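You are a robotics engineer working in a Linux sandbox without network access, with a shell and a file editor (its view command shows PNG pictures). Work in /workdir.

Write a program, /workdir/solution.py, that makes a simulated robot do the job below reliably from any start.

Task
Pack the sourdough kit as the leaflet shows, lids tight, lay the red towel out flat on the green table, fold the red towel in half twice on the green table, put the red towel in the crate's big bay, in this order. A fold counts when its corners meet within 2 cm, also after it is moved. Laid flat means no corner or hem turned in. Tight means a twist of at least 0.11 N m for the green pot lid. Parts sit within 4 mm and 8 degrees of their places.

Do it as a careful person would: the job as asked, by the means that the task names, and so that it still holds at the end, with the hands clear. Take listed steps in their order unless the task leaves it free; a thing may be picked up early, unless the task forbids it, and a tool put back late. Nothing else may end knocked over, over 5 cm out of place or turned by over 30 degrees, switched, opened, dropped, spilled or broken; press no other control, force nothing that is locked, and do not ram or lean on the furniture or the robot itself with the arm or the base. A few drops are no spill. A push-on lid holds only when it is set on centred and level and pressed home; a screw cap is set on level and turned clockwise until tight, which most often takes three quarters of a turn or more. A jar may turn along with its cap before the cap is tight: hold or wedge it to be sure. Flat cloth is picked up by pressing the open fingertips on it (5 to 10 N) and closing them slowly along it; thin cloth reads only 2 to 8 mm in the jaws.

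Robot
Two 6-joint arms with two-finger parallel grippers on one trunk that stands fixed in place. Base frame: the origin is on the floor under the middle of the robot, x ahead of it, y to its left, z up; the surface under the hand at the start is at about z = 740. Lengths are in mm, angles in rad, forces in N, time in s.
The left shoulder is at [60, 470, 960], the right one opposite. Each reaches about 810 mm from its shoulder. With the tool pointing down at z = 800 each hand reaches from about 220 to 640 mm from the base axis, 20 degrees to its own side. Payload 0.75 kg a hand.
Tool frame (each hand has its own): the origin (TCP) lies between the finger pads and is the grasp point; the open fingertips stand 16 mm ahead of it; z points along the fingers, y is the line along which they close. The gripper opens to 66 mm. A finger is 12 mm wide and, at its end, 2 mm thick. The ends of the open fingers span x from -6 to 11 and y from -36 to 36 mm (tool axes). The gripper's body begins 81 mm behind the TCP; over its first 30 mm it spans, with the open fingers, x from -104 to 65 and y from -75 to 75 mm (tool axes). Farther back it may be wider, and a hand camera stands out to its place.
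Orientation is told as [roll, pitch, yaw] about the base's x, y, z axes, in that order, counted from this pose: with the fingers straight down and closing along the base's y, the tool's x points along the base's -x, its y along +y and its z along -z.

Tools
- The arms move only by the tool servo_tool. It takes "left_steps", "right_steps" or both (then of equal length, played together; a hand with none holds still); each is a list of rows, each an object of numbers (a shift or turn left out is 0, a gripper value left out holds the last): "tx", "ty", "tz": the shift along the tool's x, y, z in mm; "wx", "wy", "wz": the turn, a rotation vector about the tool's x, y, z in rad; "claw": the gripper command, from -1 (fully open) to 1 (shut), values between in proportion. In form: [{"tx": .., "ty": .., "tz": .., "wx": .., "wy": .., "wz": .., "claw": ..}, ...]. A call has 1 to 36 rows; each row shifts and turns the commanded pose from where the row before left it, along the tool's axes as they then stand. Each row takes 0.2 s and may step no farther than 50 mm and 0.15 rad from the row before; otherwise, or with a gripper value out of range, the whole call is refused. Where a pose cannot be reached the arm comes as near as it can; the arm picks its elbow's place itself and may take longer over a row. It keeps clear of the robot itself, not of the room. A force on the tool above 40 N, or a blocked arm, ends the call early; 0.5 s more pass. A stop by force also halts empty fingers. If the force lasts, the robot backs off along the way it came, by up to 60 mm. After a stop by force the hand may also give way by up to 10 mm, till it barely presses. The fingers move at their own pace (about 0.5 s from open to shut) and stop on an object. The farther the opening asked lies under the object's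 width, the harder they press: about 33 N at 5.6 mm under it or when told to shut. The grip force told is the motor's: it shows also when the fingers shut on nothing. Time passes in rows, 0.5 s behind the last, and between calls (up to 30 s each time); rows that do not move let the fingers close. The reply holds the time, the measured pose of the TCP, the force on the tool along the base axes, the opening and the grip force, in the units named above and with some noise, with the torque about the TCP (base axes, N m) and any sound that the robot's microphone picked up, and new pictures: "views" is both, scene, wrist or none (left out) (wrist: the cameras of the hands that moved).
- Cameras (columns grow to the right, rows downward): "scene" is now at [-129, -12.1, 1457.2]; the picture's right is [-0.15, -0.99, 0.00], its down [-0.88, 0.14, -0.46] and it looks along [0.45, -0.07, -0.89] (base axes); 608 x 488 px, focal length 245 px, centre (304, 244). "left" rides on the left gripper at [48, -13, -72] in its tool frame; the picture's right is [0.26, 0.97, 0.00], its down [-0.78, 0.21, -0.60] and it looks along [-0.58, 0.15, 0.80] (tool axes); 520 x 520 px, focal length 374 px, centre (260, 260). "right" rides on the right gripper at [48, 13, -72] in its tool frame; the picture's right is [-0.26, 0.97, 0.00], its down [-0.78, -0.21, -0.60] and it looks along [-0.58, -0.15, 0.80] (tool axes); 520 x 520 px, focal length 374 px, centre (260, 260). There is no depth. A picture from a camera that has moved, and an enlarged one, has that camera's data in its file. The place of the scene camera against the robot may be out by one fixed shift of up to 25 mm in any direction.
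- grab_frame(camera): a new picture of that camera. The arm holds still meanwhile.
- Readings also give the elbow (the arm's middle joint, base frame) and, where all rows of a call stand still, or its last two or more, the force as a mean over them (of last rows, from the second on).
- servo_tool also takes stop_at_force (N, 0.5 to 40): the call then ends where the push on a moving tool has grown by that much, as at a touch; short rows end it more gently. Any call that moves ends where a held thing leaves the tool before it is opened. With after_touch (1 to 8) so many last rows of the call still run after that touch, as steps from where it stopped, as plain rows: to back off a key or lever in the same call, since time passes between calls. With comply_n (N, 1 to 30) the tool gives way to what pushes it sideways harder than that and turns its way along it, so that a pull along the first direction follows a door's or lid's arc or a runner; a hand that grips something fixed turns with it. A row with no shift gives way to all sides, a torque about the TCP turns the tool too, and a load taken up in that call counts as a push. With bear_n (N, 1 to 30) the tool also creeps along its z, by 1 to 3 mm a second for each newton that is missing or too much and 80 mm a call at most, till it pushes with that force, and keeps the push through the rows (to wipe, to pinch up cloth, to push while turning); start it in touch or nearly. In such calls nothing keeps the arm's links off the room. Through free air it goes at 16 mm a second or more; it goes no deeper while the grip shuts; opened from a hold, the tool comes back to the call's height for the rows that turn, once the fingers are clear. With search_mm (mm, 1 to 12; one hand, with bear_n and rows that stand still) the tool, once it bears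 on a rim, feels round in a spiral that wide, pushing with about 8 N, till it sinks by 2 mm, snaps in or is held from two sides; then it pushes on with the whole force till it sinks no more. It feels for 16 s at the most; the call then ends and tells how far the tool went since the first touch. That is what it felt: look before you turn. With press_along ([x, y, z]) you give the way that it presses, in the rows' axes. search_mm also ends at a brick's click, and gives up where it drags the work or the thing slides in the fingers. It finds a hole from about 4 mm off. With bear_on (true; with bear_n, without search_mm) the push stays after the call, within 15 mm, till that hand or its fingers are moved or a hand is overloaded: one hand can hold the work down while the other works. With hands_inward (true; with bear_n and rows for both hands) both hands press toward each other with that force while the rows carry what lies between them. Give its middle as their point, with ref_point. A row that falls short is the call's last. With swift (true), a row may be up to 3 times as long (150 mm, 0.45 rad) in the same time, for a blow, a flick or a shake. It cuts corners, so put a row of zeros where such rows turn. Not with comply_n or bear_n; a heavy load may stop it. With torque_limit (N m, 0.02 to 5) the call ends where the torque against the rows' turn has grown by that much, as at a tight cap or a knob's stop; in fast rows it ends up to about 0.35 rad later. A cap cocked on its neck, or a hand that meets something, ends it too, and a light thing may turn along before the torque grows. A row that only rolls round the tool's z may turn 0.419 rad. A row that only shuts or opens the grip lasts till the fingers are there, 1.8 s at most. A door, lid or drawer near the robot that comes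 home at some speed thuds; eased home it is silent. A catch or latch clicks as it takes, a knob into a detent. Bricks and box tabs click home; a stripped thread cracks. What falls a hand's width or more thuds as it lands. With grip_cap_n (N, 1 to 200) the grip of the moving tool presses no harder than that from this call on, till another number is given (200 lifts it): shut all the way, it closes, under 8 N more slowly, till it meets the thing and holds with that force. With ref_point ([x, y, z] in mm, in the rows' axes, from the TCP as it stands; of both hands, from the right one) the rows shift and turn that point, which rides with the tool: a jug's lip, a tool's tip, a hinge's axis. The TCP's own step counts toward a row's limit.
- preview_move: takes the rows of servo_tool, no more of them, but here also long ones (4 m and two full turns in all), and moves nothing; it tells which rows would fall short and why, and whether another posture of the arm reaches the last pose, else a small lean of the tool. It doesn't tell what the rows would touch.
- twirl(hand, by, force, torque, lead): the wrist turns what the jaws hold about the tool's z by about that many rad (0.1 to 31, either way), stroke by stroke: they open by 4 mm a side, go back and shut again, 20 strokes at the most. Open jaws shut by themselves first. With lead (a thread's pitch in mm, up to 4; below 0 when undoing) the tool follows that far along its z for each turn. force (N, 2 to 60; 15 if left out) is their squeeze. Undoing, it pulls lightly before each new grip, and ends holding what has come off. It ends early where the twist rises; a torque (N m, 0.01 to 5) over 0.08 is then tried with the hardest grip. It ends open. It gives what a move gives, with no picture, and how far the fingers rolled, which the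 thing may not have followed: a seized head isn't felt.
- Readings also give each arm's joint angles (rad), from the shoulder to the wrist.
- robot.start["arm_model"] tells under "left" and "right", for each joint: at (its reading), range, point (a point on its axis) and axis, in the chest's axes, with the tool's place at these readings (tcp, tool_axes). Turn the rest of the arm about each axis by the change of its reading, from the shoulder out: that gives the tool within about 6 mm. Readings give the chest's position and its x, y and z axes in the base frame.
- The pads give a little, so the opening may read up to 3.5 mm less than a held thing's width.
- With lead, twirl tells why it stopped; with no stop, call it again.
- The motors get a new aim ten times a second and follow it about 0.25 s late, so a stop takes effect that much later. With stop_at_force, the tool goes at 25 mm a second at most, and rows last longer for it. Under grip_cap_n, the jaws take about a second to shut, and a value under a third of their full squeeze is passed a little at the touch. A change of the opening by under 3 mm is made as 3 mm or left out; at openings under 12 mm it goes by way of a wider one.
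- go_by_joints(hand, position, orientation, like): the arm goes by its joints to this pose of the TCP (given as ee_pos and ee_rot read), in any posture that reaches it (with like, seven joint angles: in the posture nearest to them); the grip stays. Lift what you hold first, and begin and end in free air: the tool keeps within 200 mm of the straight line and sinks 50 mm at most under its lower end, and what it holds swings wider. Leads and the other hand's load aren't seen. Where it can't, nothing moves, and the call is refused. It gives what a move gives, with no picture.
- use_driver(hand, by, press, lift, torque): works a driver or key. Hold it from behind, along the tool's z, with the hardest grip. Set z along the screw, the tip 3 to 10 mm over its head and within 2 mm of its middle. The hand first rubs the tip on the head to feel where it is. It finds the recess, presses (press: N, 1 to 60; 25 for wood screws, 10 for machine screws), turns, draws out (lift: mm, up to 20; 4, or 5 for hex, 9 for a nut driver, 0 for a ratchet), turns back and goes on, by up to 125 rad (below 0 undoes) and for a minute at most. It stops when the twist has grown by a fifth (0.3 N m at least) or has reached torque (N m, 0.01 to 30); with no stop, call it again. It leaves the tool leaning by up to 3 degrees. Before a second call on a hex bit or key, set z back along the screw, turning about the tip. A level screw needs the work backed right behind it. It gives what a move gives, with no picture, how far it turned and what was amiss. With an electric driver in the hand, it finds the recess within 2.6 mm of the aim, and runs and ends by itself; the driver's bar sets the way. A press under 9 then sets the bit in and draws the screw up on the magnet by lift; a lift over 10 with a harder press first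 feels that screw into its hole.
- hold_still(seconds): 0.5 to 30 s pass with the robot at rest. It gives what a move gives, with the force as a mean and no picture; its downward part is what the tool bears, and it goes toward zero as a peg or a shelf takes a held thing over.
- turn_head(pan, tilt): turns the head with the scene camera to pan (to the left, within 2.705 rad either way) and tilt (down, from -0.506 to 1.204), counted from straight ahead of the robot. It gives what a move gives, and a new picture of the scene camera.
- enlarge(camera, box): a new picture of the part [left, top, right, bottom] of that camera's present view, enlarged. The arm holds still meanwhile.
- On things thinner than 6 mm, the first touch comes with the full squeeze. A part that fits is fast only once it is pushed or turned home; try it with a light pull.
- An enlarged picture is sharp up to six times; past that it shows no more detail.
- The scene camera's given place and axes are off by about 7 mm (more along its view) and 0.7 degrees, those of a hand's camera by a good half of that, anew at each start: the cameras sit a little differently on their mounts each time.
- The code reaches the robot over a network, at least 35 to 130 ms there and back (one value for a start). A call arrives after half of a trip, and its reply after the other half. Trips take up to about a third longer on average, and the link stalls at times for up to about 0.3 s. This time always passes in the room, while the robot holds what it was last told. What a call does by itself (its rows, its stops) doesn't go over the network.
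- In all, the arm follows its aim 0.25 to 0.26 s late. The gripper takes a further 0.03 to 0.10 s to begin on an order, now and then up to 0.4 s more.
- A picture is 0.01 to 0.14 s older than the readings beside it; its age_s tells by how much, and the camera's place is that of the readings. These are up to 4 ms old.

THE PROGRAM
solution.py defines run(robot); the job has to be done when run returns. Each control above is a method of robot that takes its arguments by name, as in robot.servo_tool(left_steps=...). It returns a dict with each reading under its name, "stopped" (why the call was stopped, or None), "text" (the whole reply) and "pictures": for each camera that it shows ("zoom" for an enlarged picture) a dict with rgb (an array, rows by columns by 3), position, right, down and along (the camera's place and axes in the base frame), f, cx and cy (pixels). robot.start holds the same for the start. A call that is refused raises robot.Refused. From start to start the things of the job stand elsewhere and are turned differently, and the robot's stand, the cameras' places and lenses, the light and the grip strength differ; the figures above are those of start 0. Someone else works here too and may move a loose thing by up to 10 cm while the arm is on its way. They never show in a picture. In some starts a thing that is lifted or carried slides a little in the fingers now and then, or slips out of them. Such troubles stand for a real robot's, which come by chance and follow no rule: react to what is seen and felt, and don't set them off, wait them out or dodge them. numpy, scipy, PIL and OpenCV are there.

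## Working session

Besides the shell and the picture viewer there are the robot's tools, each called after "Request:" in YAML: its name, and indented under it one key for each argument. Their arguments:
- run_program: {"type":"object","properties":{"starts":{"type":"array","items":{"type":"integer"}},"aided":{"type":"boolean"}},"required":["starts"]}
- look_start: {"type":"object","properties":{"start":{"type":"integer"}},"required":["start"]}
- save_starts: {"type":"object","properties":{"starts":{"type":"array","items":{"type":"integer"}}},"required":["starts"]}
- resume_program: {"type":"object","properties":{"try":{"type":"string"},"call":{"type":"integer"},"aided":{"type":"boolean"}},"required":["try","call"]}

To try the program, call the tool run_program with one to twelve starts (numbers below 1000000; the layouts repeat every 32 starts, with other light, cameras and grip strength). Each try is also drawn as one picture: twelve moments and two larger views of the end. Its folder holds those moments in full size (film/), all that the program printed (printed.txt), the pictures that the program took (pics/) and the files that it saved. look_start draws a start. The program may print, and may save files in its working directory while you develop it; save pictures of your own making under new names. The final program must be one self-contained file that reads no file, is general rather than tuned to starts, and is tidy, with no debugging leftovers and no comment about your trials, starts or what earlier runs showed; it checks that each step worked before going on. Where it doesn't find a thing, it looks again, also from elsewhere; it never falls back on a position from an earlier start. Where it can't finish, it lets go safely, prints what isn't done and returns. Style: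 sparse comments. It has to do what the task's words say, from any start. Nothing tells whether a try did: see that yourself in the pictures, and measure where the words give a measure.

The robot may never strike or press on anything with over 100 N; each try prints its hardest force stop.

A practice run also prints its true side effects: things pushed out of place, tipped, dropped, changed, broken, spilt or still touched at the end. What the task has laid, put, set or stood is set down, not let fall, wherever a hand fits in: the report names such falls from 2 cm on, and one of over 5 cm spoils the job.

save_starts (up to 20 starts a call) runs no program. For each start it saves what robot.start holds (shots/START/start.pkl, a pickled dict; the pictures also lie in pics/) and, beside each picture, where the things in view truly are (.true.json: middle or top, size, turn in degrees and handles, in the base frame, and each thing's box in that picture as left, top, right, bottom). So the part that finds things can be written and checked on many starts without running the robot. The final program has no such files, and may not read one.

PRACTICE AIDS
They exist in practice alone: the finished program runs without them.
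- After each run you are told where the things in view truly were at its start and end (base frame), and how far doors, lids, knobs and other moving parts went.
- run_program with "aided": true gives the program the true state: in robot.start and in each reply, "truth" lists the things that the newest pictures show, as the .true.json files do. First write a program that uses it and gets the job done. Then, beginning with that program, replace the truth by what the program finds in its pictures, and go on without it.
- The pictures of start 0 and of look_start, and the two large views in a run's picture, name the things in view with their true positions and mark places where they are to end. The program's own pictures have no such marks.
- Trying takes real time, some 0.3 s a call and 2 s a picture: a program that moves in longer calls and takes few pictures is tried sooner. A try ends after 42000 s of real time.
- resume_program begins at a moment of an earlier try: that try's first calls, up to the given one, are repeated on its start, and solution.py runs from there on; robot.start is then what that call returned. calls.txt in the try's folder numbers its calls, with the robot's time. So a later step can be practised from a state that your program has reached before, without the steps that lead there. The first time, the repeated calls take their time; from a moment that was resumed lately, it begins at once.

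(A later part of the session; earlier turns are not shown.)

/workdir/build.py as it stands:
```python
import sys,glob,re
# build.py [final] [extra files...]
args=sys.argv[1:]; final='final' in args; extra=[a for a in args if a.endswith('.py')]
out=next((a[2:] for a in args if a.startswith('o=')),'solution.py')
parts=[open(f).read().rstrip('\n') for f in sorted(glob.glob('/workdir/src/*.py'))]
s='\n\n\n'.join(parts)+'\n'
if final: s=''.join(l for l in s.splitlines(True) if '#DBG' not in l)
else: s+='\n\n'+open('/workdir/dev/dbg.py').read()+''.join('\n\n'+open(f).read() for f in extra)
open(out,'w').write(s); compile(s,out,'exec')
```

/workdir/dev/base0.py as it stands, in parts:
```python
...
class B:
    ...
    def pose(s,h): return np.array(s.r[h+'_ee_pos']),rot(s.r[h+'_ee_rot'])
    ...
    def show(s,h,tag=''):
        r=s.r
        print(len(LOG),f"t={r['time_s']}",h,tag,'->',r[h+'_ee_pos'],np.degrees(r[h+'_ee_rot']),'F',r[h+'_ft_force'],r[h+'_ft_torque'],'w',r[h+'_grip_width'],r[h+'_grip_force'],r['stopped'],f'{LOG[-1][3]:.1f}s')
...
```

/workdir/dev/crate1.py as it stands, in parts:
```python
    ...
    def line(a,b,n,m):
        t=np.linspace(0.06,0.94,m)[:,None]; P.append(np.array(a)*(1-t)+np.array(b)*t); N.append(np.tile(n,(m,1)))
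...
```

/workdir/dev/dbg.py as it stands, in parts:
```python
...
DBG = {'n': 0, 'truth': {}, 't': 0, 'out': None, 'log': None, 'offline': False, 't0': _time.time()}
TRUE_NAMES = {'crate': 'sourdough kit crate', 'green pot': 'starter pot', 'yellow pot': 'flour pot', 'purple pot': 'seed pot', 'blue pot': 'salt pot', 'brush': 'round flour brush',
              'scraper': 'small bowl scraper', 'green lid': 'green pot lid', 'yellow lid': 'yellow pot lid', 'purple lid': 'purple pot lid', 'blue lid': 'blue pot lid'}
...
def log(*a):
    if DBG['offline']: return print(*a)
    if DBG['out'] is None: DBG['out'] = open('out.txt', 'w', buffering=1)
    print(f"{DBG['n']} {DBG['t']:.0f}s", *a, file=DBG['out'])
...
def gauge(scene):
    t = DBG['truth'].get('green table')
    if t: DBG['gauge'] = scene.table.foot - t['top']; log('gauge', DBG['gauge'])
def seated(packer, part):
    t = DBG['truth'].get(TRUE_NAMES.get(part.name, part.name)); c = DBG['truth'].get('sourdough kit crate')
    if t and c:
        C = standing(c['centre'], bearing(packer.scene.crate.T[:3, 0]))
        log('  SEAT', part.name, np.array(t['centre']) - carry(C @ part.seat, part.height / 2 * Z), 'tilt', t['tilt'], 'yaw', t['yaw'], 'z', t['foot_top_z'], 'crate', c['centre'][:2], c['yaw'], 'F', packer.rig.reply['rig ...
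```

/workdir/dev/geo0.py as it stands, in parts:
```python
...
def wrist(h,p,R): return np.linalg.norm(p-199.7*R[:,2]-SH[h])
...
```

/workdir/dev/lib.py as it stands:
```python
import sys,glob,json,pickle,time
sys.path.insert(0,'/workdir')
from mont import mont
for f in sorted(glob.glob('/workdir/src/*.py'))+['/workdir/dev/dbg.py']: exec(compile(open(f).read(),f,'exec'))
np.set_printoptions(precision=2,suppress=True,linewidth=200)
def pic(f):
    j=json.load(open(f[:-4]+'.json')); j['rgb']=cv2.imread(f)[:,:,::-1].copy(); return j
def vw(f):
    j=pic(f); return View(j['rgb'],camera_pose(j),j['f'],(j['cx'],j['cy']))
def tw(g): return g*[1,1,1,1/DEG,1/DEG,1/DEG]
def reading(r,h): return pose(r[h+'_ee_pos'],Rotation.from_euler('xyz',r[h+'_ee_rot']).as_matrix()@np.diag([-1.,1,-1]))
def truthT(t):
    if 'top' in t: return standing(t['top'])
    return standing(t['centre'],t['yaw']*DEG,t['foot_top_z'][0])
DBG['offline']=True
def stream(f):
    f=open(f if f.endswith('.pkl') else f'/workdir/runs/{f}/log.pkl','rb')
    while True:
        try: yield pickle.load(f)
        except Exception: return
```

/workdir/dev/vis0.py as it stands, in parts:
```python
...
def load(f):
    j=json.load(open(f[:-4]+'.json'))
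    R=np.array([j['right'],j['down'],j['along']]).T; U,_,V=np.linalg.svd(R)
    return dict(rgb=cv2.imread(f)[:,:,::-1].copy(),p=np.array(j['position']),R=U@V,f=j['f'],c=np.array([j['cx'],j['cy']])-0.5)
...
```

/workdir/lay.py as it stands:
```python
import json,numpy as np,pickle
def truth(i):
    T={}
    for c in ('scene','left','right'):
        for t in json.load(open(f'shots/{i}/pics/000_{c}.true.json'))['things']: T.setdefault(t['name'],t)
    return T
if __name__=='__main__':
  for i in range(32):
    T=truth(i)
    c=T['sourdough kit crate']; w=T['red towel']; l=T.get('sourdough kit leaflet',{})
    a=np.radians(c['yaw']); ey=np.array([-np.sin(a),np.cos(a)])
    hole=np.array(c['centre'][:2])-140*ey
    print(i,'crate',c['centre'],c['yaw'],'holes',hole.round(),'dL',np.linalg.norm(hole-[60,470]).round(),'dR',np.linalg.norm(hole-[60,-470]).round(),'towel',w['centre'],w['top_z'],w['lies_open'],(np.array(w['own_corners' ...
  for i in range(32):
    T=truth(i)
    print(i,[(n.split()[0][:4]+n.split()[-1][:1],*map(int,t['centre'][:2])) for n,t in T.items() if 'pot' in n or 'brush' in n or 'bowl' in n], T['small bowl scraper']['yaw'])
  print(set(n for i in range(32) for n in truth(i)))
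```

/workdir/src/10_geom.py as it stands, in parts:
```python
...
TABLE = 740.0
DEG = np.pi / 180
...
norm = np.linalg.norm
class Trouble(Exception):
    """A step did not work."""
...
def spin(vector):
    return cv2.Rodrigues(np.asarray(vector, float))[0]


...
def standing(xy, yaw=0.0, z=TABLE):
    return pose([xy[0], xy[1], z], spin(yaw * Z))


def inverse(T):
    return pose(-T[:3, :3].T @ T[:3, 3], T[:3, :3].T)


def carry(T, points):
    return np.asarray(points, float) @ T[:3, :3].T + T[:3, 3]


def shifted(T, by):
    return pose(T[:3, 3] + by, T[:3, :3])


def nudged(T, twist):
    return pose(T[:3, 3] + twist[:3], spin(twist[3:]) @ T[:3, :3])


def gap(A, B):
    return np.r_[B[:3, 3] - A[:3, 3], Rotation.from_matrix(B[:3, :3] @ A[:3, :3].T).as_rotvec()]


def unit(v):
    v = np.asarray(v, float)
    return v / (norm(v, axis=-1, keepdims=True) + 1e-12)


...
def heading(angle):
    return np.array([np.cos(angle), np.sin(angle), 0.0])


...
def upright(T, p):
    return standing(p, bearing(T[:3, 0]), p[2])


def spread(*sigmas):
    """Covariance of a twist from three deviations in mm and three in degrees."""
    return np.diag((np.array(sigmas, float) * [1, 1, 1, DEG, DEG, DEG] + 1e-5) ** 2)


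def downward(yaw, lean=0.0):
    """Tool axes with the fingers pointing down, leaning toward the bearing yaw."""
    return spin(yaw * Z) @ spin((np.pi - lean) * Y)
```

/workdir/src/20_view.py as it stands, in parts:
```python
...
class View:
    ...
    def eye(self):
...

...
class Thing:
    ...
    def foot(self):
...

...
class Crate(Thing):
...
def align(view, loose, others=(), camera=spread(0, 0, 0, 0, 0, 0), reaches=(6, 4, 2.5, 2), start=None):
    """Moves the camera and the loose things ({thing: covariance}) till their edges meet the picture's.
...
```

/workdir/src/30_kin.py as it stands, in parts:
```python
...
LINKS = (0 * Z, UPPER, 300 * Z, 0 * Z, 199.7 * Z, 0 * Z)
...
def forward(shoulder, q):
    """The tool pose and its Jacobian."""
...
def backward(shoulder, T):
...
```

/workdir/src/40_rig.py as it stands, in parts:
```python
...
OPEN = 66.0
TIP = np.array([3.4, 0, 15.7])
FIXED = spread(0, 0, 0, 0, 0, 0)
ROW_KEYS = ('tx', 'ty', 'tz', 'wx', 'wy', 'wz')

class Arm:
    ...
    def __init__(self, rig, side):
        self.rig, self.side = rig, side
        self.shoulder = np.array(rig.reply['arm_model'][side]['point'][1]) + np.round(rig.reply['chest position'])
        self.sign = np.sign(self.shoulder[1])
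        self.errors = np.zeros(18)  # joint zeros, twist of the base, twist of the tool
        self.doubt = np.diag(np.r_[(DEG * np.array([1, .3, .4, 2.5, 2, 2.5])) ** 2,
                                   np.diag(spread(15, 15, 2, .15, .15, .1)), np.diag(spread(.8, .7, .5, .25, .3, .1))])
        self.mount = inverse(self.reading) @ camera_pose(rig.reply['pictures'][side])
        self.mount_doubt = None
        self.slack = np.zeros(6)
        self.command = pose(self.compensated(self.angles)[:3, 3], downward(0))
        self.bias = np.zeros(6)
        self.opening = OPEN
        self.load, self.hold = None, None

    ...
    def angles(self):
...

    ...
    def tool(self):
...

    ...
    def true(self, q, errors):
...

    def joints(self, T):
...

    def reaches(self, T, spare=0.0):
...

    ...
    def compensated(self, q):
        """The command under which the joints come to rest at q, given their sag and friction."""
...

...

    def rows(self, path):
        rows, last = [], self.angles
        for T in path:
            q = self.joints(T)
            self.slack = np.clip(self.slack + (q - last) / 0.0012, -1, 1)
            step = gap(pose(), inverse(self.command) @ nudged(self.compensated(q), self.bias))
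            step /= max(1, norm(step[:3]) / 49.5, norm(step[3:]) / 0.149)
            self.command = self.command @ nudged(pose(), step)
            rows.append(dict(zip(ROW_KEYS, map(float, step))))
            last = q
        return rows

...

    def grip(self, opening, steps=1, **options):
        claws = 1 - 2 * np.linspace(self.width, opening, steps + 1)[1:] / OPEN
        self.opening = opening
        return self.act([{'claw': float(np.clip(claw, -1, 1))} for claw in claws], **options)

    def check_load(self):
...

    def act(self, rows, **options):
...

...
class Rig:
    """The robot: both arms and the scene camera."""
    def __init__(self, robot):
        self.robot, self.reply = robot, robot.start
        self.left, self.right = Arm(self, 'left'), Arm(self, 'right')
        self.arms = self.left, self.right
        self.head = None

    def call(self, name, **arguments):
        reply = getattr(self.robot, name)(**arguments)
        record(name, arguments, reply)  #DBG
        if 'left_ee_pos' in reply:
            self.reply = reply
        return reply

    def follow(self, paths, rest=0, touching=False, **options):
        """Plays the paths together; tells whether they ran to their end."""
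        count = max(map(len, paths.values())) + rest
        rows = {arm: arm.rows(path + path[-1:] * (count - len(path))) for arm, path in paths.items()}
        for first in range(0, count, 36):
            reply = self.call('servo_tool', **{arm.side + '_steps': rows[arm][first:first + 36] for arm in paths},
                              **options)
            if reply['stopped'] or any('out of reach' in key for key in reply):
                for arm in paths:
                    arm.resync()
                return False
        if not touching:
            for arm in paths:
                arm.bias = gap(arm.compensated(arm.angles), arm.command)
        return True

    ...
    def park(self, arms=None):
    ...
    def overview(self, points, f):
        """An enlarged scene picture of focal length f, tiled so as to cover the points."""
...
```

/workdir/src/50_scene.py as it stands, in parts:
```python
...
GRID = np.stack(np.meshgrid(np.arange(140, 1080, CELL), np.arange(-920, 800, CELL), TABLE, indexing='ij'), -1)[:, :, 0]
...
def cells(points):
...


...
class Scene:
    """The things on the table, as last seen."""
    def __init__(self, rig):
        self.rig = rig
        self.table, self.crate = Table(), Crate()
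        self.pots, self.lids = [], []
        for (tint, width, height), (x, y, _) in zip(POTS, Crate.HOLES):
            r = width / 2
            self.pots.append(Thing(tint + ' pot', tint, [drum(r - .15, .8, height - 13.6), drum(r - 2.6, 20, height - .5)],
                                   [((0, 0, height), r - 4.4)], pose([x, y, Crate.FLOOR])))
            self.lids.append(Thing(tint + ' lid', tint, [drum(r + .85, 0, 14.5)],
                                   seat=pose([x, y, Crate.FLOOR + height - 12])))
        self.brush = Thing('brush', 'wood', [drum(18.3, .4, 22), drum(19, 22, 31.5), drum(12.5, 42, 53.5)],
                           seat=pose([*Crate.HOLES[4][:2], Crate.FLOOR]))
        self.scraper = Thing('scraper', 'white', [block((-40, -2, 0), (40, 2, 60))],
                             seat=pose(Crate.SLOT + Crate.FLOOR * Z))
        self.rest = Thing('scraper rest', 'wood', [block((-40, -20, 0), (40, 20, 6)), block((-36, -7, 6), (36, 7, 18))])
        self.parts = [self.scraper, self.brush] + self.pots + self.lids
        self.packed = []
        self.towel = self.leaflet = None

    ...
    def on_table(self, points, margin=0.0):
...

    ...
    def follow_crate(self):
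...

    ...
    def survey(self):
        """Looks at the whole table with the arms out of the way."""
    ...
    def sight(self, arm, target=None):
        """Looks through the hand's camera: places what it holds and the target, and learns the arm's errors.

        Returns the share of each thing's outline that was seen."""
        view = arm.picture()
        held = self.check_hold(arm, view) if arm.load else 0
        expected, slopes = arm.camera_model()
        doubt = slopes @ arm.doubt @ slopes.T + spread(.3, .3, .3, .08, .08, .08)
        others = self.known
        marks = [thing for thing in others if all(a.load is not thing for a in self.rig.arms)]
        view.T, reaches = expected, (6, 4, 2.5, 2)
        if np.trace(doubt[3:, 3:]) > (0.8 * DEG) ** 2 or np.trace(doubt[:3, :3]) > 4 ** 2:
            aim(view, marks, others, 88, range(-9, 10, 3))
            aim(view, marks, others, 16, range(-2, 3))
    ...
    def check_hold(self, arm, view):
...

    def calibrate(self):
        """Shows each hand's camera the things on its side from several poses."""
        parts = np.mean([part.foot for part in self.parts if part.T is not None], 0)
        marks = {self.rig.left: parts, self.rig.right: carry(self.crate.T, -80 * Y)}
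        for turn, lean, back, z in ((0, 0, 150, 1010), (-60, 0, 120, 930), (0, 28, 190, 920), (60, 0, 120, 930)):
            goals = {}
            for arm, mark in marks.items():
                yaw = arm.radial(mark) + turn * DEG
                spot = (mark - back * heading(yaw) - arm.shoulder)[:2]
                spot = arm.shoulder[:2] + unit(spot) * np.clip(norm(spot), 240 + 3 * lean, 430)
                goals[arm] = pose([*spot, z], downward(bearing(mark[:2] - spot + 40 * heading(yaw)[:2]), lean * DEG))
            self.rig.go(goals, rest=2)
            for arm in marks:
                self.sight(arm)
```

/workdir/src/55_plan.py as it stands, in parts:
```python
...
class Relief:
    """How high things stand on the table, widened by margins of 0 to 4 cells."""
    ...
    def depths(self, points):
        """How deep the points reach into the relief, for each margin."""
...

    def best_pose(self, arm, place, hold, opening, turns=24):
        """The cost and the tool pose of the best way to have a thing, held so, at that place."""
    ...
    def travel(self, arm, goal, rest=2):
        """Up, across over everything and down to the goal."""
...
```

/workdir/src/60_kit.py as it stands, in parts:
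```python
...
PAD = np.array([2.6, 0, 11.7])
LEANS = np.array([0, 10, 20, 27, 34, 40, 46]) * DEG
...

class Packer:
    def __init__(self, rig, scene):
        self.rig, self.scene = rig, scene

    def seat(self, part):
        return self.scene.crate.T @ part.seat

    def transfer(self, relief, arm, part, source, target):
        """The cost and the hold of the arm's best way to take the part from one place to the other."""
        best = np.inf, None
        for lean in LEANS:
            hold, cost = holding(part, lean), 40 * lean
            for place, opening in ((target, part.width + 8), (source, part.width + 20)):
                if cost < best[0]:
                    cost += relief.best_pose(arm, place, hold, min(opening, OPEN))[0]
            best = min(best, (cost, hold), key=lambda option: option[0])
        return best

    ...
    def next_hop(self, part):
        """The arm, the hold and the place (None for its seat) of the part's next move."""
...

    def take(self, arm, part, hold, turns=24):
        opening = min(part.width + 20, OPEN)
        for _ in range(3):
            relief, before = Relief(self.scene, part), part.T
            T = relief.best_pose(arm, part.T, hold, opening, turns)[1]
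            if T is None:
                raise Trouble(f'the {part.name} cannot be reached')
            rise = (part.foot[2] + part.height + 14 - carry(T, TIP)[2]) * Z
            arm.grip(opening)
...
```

```bash
cd /workdir && python3 - <<'EOF'
p='src/40_rig.py'; s=open(p).read()
a=s.index('    def rows(self'); b=s.index('    def grip(self')
s=s[:a]+'''    def row(self, command):
        step = gap(pose(), inverse(self.command) @ command)
        step /= max(1, norm(step[:3]) / 49.5, norm(step[3:]) / 0.149)
        self.command = self.command @ nudged(pose(), step)
        return dict(zip(ROW_KEYS, map(float, step)))

    def rows(self, path):
        rows, last = [], self.angles
        for T in path:
            q = self.joints(T)
            self.slack = np.clip(self.slack + (q - last) / 0.004, -1, 1)
            rows.append(self.row(nudged(self.compensated(q), self.bias)))
            last = q
        return rows

    def resync(self):
        self.command, self.bias = self.reading, np.zeros(6)

    def go(self, *goals, speed=210.0, **options):
        path = []
        for goal in goals:
            path += self.path(goal, speed, path[-1] if path else None)
        return self.rig.follow({self: path}, **options)

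    def miss(self, goal, point=TIP):
        return carry(self.tool, point) - carry(goal, point)

    def nudge(self, by, point=TIP):
        """A small shift of a point of the tool. The wrist, whose joints stick least, makes most of it."""
        centre = wrist(self.command)
        lever = carry(self.command, point) - centre
        turn = 0.7 * np.cross(lever, by * (1, 1, 0)) / (lever @ lever)
        command = pose(centre + by - np.cross(turn, lever), spin(turn) @ self.command[:3, :3]) @ pose(LINKS[4])
        self.act([self.row(command)])

    def lower(self, goal, point=TIP, stride=3.0, push=6.0, gate=None):
        """Sinks to the goal in short steered steps, or till the command is ahead by push; returns the height left.

        Down to the height gate it sinks slowly unless it is well centred."""
        lag, miss = 0.0, self.miss(goal, point)
        for _ in range(40):
            if miss[2] < 0.7 or lag > push:
                break
            down = min(stride, miss[2] + 0.5)
            if gate is not None and gate + 1 < miss[2] < gate + 7 and norm(miss[:2]) > 1.0:
                down = 1.2
            self.nudge(np.r_[-0.6 * np.clip(miss[:2], -4, 4), -down], point)
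            height, miss = miss[2], self.miss(goal, point)
            lag = max(0.85 * lag + down - (height - miss[2]), 0)
            log('     lower', miss, '%.1f' % lag)  #DBG
        return miss[2]

    def press(self, force, start):
        """Commands the joints past the pose start so that they push straight down."""
        q = self.joints(start)
        yielding = -force * forward(0 * Z, q)[1][2] / STIFFNESS
        return self.rig.follow({self: self.path(self.true(q + yielding, self.errors), 80, self.aim)}, touching=True)

'''+s[b:]
s=s.replace("ROW_KEYS = ","STIFFNESS = np.array([80, 80, 80, 40, 40, 40]) * 1000.0\nROW_KEYS = ")
s=s.replace('''        self.opening = opening
        return self.act(''','''        return self.act(''').replace("        self.opening = OPEN\n","")
s=s.replace('''        count = max(map(len, paths.values())) + rest
''','''        count = max(map(len, paths.values())) + rest
        for arm, path in paths.items():
            arm.aim = path[-1]
''')
s=s.replace("        self.load, self.hold = None, None","        self.aim = self.load = self.hold = None")
s=s.replace('''        self.head = None

''','''        self.head, self.sounds = None, ''

''')
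s=s.replace('''        if 'left_ee_pos' in reply:''','''        self.sounds += str(reply.get('heard', ''))
        if 'left_ee_pos' in reply:''')
open(p,'w').write(s)

p='src/50_scene.py'; s=open(p).read()
s=s.replace("Crate.FLOOR + height - 12","Crate.FLOOR + height - 11")
s=s.replace('''    def calibrate(self):''','''    def check_blade(self, arm):
        """Finds from the scene camera how the scraper sits in the fingers."""
        part = arm.load
        part.T = arm.tool @ arm.hold
        view = self.rig.overview(part.middle + [[-20, -20, -20], [20, 20, 20]], 1400)
        axes = np.kron(np.eye(2), part.T[:3, :3])
        found = align(view, {part: axes @ spread(6, .3, 6, .1, 8, .1) @ axes.T}, reaches=(20, 14, 9, 6, 4, 2.5))[0][part]
        log('  blade', '%.2f' % found, tw(gap(arm.hold, inverse(arm.tool) @ part.T)))  #DBG
        show('blade', view, [part])  #DBG
        if found > 0.35:
            arm.hold = inverse(arm.tool) @ part.T
        part.T = arm.tool @ arm.hold
        truth(part)  #DBG

    def calibrate(self):''')
s=s.replace("held = self.check_hold(arm, view) if arm.load else 0","held = self.check_hold(arm, view) if arm.load not in (None, self.scraper) else 0")
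open(p,'w').write(s)

p='src/60_kit.py'; s=open(p).read()
a=s.index('    def take(self')
s=s[:a]+'''    def take(self, arm, part, hold):
        is_blade = part is self.scene.scraper
        opening = min(part.width + 22, OPEN)
        for _ in range(3):
            before = part.T
            T = Relief(self.scene, part).best_pose(arm, part.T, hold, opening, 2 if is_blade else 24)[1]
            if T is None:
                raise Trouble(f'the {part.name} cannot be reached')
            rise = part.foot[2] + part.height + 14 - carry(T, TIP)[2]
            arm.grip(opening)
            Relief(self.scene).travel(arm, shifted(T, rise * Z))
            if self.scene.sight(arm, part)[part] < 0.2:
                raise Trouble(f'the {part.name} is no longer where it was')
            T = part.T @ inverse(before) @ T if is_blade else shifted(T, part.foot - before[:3, 3])
            if norm(part.foot - before[:3, 3]) < 7:
                break
        else:
            raise Trouble(f'the {part.name} keeps moving')
        truth(part)  #DBG
        arm.go(shifted(T, (rise - 6) * Z), shifted(T, 14 * Z), speed=70)
        if arm.lower(T, stride=5, push=8) > 5:
            raise Trouble(f'the fingers do not pass the {part.name}')
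        log('taking', part.name, arm.miss(T))  #DBG
        self.clasp(arm, part)
        arm.go(shifted(T, 18 * Z), speed=50)

    def clasp(self, arm, part):
        hold = inverse(arm.tool) @ part.T
        arm.grip(part.width + 9)
        arm.grip(0, 3)
        log('took', part.name, arm.width)  #DBG
        truth(part)  #DBG
        if not max(part.width - 6, 1) < arm.width < part.width + 3:
            raise Trouble(f'the fingers missed the {part.name}')
        if part is self.scene.scraper:
            across = hold[:3, 1]
            hold = pose(R=spin(np.cross(across, np.sign(across[1]) * Y))) @ hold
        hold[1, 3] = 0
        arm.load, arm.hold = part, hold

    def release(self, arm, away=40 * Z):
        if arm.load:
            arm.load.T = arm.tool @ arm.hold
        arm.load = None
        arm.grip(min(arm.width + 11, OPEN), 2)
        arm.go(shifted(arm.tool, away), speed=120)

    def put_down(self, arm, spot):
        part = arm.load
        relief = Relief(self.scene, part)
        T = relief.best_pose(arm, spot, arm.hold, part.width + 8)[1]
        if T is None:
            raise Trouble(f'no room to set the {part.name} down')
        relief.travel(arm, shifted(T, 14 * Z))
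        self.scene.sight(arm)
        T = upright(T @ arm.hold, spot[:3, 3]) @ inverse(arm.hold)
        arm.go(shifted(T, 7 * Z), speed=50)
        arm.lower(shifted(T, -2 * Z), arm.hold[:3, 3], stride=4, push=4)
        log('put', part.name, arm.miss(T))  #DBG
        self.release(arm)
        truth(part)  #DBG
        part.T = standing(part.foot)

    def aim_at_seat(self, arm, T):
        """Looks at the crate and at the held part; returns the tool pose near T that seats the part."""
        part, crate = arm.load, self.scene.crate
        before = crate.T
        if self.scene.sight(arm, crate)[crate] < 0.4:
            raise Trouble('the crate is no longer where it was')
        truth(part)  #DBG
        truth(crate)  #DBG
        return upright(crate.T @ inverse(before) @ T @ arm.hold, self.seat(part)[:3, 3]) @ inverse(arm.hold)

    def insert(self, arm):
        """Lowers the held pot, brush or lid into its seat."""
        part = arm.load
        relief = Relief(self.scene, part)
        T = relief.best_pose(arm, self.seat(part), arm.hold, part.width + 8)[1]
        if T is None:
            raise Trouble(f'the seat of the {part.name} cannot be reached')
        depth = 11 if part in self.scene.lids else Crate.DECK - Crate.FLOOR
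        relief.travel(arm, shifted(T, (depth + 24) * Z))
        for attempt in range(7):
            T = self.aim_at_seat(arm, T)
            goal = shifted(T, 1.1 * (attempt > 1) * heading(2.5 * attempt) - 2.5 * Z)
            arm.go(shifted(goal, (depth + 16) * Z), speed=50)
            left = arm.lower(goal, arm.hold[:3, 3], gate=depth + 2.5) - 2.5
            log('inserted', part.name, attempt, '%.1f' % left)  #DBG
            seated(self, part)  #DBG
            if left < depth - 5:
                return
            arm.go(shifted(T, (depth + 24) * Z), speed=60, rest=2)
            arm.check_load()
        raise Trouble(f'the {part.name} does not go into its seat')

    def press_lid(self, arm):
        part, start = arm.load, arm.tool
        self.rig.sounds, arm.aim = '', start
        for force in (8, 14, 20, 26, 32):
            arm.press(force, start)
            q = arm.angles
            log('  press', force, arm.miss(start), self.rig.reply['right_ft_force'], 'dq', 1000 * (backward(arm.shoulder, arm.command) - q), 'tau', forward(0 * Z, q)[1][:3].T @ self.rig.reply['right_ft_force'] / 1000)  #DBG
            if 'snap' in self.rig.sounds:
                break
        seated(self, part)  #DBG
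        arm.press(0, arm.tool)

    def screw_lid(self, arm):
        part = arm.load
        for stroke in range(3):
            start = arm.tool
            arm.aim = start
            arm.press(15, start)
            while arm.angles[5] < 2.6:
                r = arm.act([{'wz': 0.14}] * 3)
                arm.command = arm.command @ pose(R=spin(0.42 * Z))
                t = DBG['truth']  #DBG
                log('  turn %.2f' % arm.angles[5], arm.miss(start, PAD), r['right_ft_force'], r['right_ft_torque'][2], '%.0f' % (1000 * (backward(arm.shoulder, arm.command) - arm.angles)[5]), [(t[n]['yaw'], t[n]['foot_top_z'][0], t[n]['tilt']) for n in ('green pot lid', 'starter pot') if n in t])  #DBG
                if abs(r['right_ft_torque'][2]) > 0.45:
                    break
            arm.resync()
            arm.go(arm.tool)
            if arm.angles[5] < 2.6:
                break
            arm.grip(OPEN)
            q = arm.joints(arm.tool)
            q[5] = -2.6
            T = arm.true(q, arm.errors)
            T = shifted(T, self.seat(part)[:3, 3] + 8 * Z - carry(T, PAD))
            arm.go(shifted(arm.tool, 25 * Z), shifted(T, 25 * Z), shifted(T, 12 * Z))
            arm.lower(T, stride=4)
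            arm.grip(0, 3)

    def pack_scraper(self):
        """The left hand takes the scraper by one end and passes it to the right, which slots it in."""
        scene, left, right = self.scene, self.rig.left, self.rig.right
        part = scene.scraper
        self.take(left, part, holding_blade(40 * DEG))
        hold = holding_blade(45 * DEG)
        relief = Relief(scene, part)
        place = pose([390, 0, relief.maps[4][tuple(cells(GRID[:1, 0] * 0 + (390, 0, 0))[0])] + 25], spin(-np.pi / 2 * Z))
        place[2, 3] = max(place[2, 3], TABLE + 80)
        relief.travel(left, place @ inverse(left.hold) if left.hold[0, 0] < 0 else place @ HALF_TURN @ inverse(left.hold))
        scene.check_blade(left)
        T = min((part.T @ turn @ inverse(hold) for turn in (pose(), HALF_TURN)), key=lambda T: -T[1, 2])
        right.grip(34)
        relief.travel(right, T @ pose(-70 * Z))
        right.go(T @ pose(-25 * Z), speed=70)
        right.go(T, speed=40, rest=1)
        log('handover', right.miss(T))  #DBG
        part.T = left.tool @ left.hold
        self.clasp(right, part)
        self.release(left, -70 * left.tool[:3, 2])
        scene.check_blade(right)
        self.rig.park([left])
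        self.slot_in(right)

    def slot_in(self, arm):
        """Sets the scraper into the slot at a slant, the corner under the fingers first."""
        part, depth = arm.load, Crate.DECK - Crate.FLOOR
        relief = Relief(self.scene, part)
        T = relief.best_pose(arm, self.seat(part), arm.hold, 16, 2)[1]
        if T is None:
            raise Trouble('the slot cannot be reached')
        relief.travel(arm, shifted(T, (depth + 30) * Z))
        for attempt in range(9):
            T = self.aim_at_seat(arm, T)
            self.scene.check_blade(arm)
            seat = self.seat(part)
            T = (seat if seat[:3, 0] @ (T @ arm.hold)[:3, 0] > 0 else seat @ HALF_TURN) @ inverse(arm.hold)
            ahead = unit(T[:3, 2] * (1, 1, 0))
            across = np.cross(ahead, Z)
            corner = seat[:3, 3] - 40 * ahead
            point = carry(inverse(T), corner)
            slanted = pose(corner, spin(9 * DEG * across) @ T[:3, :3]) @ pose(-point)
            goal = shifted(slanted, 3 * ahead + (0, 0, 1, -1, 0, 1.8, -1.8, .5, -.5)[attempt] * across + (depth - 5) * Z)
            arm.go(shifted(goal, 20 * Z), speed=50)
            left = arm.lower(goal, point, gate=5)
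            log('corner', attempt, '%.1f' % left)  #DBG
            seated(self, part)  #DBG
            if left < 2:
                left = arm.lower(shifted(slanted, -ahead + 1.5 * Z), point)
                log('slanted', '%.1f' % left)  #DBG
                seated(self, part)  #DBG
                if left < 3:
                    arm.go(shifted(T, 2 * Z), speed=20, touching=True)
                    seated(self, part)  #DBG
                    return
            arm.go(shifted(arm.tool, 20 * Z), shifted(T, (depth + 30) * Z), speed=60, rest=2)
            arm.check_load()
        raise Trouble('the scraper does not go into its slot')

    def shortfall(self, C):
        """How far the seats of a crate at C lie beyond the right arm's easy reach."""
        arm = self.rig.right
        holes = norm((carry(C, [(x, y, 0) for x, y, _ in Crate.HOLES]) - arm.shoulder)[:, :2], axis=1)
        slot = C @ shifted(self.scene.scraper.seat, 25 * Z)
        ways = [slot @ turn @ inverse(holding_blade(lean * DEG)) for turn in (pose(), HALF_TURN) for lean in (45, 56)]
        reached = np.reshape([arm.reaches(T, 15) for T in ways], (2, 2)).all(1).any()
        return max(holes.max() - 575, 290 - holes.min(), 0) + 100 * (not reached and self.scene.scraper not in self.scene.packed)

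    def draw_crate(self):
        """Pulls the crate by a wall till its seats are within reach."""
        scene, arm, crate = self.scene, self.rig.right, self.scene.crate
        relief = Relief(scene, crate, *scene.packed)
        rim = np.vstack([line(low, high, Z, 8)[:, 0] for low, high in zip(CRATE_CORNERS, np.roll(CRATE_CORNERS, 1, 0))])
        walls = ([(x, 192.5, np.pi / 2) for x in range(-90, 91, 30)]
                 + [(x, y, 0) for x in (-123.5, 123.5) for y in range(-40, 161, 25)])
        options = []
        for x, y, yaw in walls:
            way = unit(crate.T[:3, :3] @ (x, y + 20, 0))
            grasp = crate.T @ pose((x, y, 26), spin((yaw + np.pi / 2) * Z)) @ pose(R=downward(0)) @ pose(-PAD)
            for T in (grasp, grasp @ pose(PAD) @ HALF_TURN @ pose(-PAD)):
                for distance in range(15, 260, 15):
                    C = shifted(crate.T, distance * way)
                    if not (arm.reaches(T, 5) and arm.reaches(shifted(T, distance * way), 5)
                            and scene.on_table(carry(C, rim), -15).all() and relief.depths(carry(C, rim) + Z)[1] < 0):
                        break
                    options.append((distance + 6 * self.shortfall(shifted(C, -10 * way)) + 5 * abs(arm.joints(T)[5]), T, distance * way))
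        if not options:
            raise Trouble('the crate cannot be drawn nearer')
        cost, T, by = min(options, key=lambda option: option[0])
        log('draw', '%.0f' % cost, T[:3, 3], by, self.shortfall(crate.T), self.shortfall(shifted(crate.T, by)))  #DBG
        before = crate.T
        arm.grip(34)
        Relief(scene).travel(arm, shifted(T, 40 * Z))
        if scene.sight(arm, crate)[crate] < 0.3:
            raise Trouble('the crate is no longer where it was')
        T = crate.T @ inverse(before) @ T
        arm.go(shifted(T, 12 * Z), speed=70)
        if arm.lower(T, stride=5, push=8) > 6:
            raise Trouble('the fingers do not pass the wall of the crate')
        arm.grip(0, 3)
        arm.go(shifted(T, by + 10 * unit(by)), speed=50, touching=True)
        log('drawn', arm.miss(shifted(T, by)), arm.width, self.rig.reply['right_ft_force'])  #DBG
        arm.go(arm.tool, touching=True)
        arm.grip(20)
        self.release(arm)

    def advance(self, part):
        if part is self.scene.scraper:
            self.pack_scraper()
        else:
            while True:
                arm, hold, spot = self.next_hop(part)
                self.rig.park([other for other in self.rig.arms if other is not arm])
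                self.take(arm, part, hold)
                if spot is None:
                    break
                self.put_down(arm, spot)
            self.insert(arm)
            if part is self.scene.lids[0]:
                self.screw_lid(arm)
            elif part in self.scene.lids:
                self.press_lid(arm)
        self.release(self.rig.right)
        seated(self, part)  #DBG
        self.scene.packed.append(part)
        self.scene.follow_crate()
'''
s=s.replace('''class Packer:''','''def holding_blade(lean):
    R = downward(0, lean)
    return inverse(pose([-28, 0, 46] - R @ PAD, R))


class Packer:''')
s=s.replace("LEANS = ","HALF_TURN = pose(R=spin(np.pi * Z))\nCRATE_CORNERS = np.array([[-126, -195, 0], [126, -195, 0], [126, 195, 0], [-126, 195, 0.0]])\nLEANS = ")
s=s.replace("        for lean in LEANS:\n","        for lean in LEANS[:1] if part in self.scene.lids and target[2, 3] > TABLE + 1 else LEANS:\n")
open(p,'w').write(s)
EOF
cat > dev/x1.py <<'EOF'
def run(robot):
    rig = Rig(robot); s = Scene(rig)
    s.survey(); gauge(s)
    s.calibrate()
    p = Packer(rig, s)
    for _ in range(3):
        if p.shortfall(s.crate.T) > 0:
            try: p.draw_crate()
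            except Trouble as e: log('TROUBLE', e)
            s.survey(); truth(s.crate)
    for part in (s.scraper, s.pots[0], s.lids[0], s.pots[3], s.lids[3]):
        try:
            if part.T is None: raise Trouble('no ' + part.name)
            p.advance(part)
        except Trouble as e:
            log('TROUBLE', e)
            for a in rig.arms: p.release(a)
        s.survey()
EOF
python3 build.py dev/x1.py && cat > dev/t13.py <<'EOF'
exec(open('/workdir/dev/lib.py').read())
import lay
class Fake:
    def __init__(s,i): s.start=pickle.load(open(f'/workdir/shots/{i}/start.pkl','rb'))
def world(i):
    rig=Rig(Fake(i)); s=Scene(rig); T=lay.truth(i)
    s.table.T=standing(T['green table']['top'])
    for t in [s.crate,s.rest]+s.parts:
        n=TRUE_NAMES.get(t.name,t.name)
        if n in T: t.T=truthT(T[n])
    c=np.array(T['red towel']['centre'])
    s.towel=np.float32(np.clip((135-norm((GRID-c)[...,:2],axis=2))*1.5,0,45)); s.towel[s.towel>0]+=15
    s.leaflet=0*s.towel
    return rig,s,Packer(rig,s)
if __name__=='__main__':
  for i in range(32):
    rig,s,p=world(i); t0=time.time()
    c,T=Relief(s,s.scraper).best_pose(rig.left,s.scraper.T,holding_blade(40*DEG),26,2)
    print(i,'blade',round(c,1),None if T is None else rig.left.joints(T),'short',round(p.shortfall(s.crate.T)),end=' ')
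    class Stop(Exception): pass
    def stop(*a,**k): raise Stop
    rig.right.grip=stop
    if p.shortfall(s.crate.T)>0:
        try: p.draw_crate()
        except Stop: pass
        except Trouble as e: print(e)
    else: print()
EOF
OMP_NUM_THREADS=1 python3 dev/t13.py
```

```text
0 blade 13.7 [-0.03  0.36  2.3  -1.3   0.68  2.36] short 0 
1 blade 13.6 [-0.76  0.47  2.05  0.78  1.05 -2.46] short 0 
2 blade 10.7 [-0.41  0.66  1.66  0.84  1.04 -2.13] short 0 
3 blade 21.0 [-0.54  0.2   2.65 -2.43  0.45  2.84] short 100 the crate cannot be drawn nearer
4 blade 13.3 [-0.59  0.51  1.97  0.76  1.08 -2.43] short 43 draw 66 [ 402.25 -309.76  777.7 ] [-59.03 -10.75   0.  ] 42.577011361110294 0
5 blade inf None short 32 draw 61 [ 588.43 -366.55  777.7 ] [42.77 42.08  0.  ] 31.78084410731242 0
6 blade 14.6 [-0.07  0.31  2.39 -1.43  0.63  2.43] short 0 
7 blade 11.6 [-0.05  0.53  1.92 -0.96  0.9   2.2 ] short 87 draw 106 [ 381.69 -524.22  777.7 ] [-96.97 -40.26   0.  ] 86.86218708762533 0
8 blade 14.5 [-0.16  0.32  2.37 -1.52  0.58  2.4 ] short 112 draw 565 [ 591.52 -534.37  777.7 ] [ -4.71 -89.88   0.  ] 112.078278090715 175.46944683717936
9 blade 13.8 [ 0.02  0.35  2.3  -1.27  0.7   2.37] short 168 draw 91 [ 379.6  -535.18  777.7 ] [-70.48 -55.97   0.  ] 167.89482829891153 0
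10 blade 15.7 [-0.65  0.4   2.21  0.57  1.11 -2.7 ] short 133 draw 438 [ 473.56 -357.93  777.7 ] [-75.49 -49.01   0.  ] 132.6734990483901 48.045331404852504
11 blade 11.2 [-0.03  0.77  1.43 -0.69  1.28  2.22] short 163 draw 758 [ 643.87 -388.2   777.7 ] [-36.35 -65.6    0.  ] 163.27392515276904 104.37889319800877
12 blade 9.7 [-0.07  0.86  1.25 -0.74  1.24  2.02] short 0 
13 blade 15.6 [-0.48  0.27  2.48 -1.52  0.61  2.51] short 100 draw 618 [ 590.26 -674.28  777.7 ] [  6.99 -13.27   0.  ] 100 100
14 blade 11.5 [-0.47  0.57  1.85  0.9   0.96 -2.2 ] short 220 draw 195 [ 463.8  -397.32  777.7 ] [ -76.06 -129.29    0.  ] 220.2679759591805 1.4511522977069262
15 blade 9.5 [-0.4   0.69  1.6  -0.91  0.92  1.96] short 129 draw 201 [ 438.72 -478.89  777.7 ] [-119.71   62.4     0.  ] 129.10653618946935 1.3647088342598863
16 blade 14.4 [-0.63  0.44  2.12  0.72  1.07 -2.54] short 43 draw 61 [ 363.54 -483.91  777.7 ] [-35.23 -48.57   0.  ] 43.23472687359515 0
17 blade 12.1 [-0.05  0.44  2.12 -1.28  0.63  2.18] short 0 
18 blade 11.6 [-0.65  0.68  1.61  0.73  1.19 -2.25] short 58 draw 161 [ 453.83 -486.65  777.7 ] [-42.65 -61.7    0.  ] 58.08772913483051 7.71319495521368
19 blade 13.8 [-0.41  0.39  2.23  1.01  0.86 -2.43] short 0 
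20 blade 12.7 [ 0.06  0.45  2.11 -1.02  0.85  2.31] short 115 draw 140 [ 401.58 -446.7   777.7 ] [-128.78  -40.49    0.  ] 115.06581717782319 0
21 blade 13.0 [-0.43  0.41  2.17 -1.09  0.8   2.33] short 54 draw 76 [ 394.35 -373.51  777.7 ] [-60.26  44.64   0.  ] 54.30086022053217 0
22 blade 12.5 [-0.59  0.41  2.17 -1.47  0.52  2.19] short 100 draw 617 [ 587.6 -707.5  777.7] [  4.08 -14.44   0.  ] 100 100
23 blade 11.3 [-0.01  0.61  1.77 -0.87  1.    2.18] short 0 
24 blade 13.3 [-0.72  0.55  1.9   0.71  1.13 -2.43] short 0 
25 blade 12.6 [ 0.12  0.61  1.78 -0.71  1.16  2.37] short 100 draw 617 [ 508.68 -130.76  777.7 ] [-0.51 14.99  0.  ] 100 100
26 blade 13.5 [-0.7   0.44  2.13  0.89  0.95 -2.42] short 0 Traceback (most recent call last):
  File "/workdir/dev/t13.py", line 17, in <module>
    rig,s,p=world(i); t0=time.time()
            ~~~~~^^^
  File "/workdir/dev/t13.py", line 7, in world
    s.table.T=standing(T['green table']['top'])
                       ~^^^^^^^^^^^^^^^
KeyError: 'green table'
```

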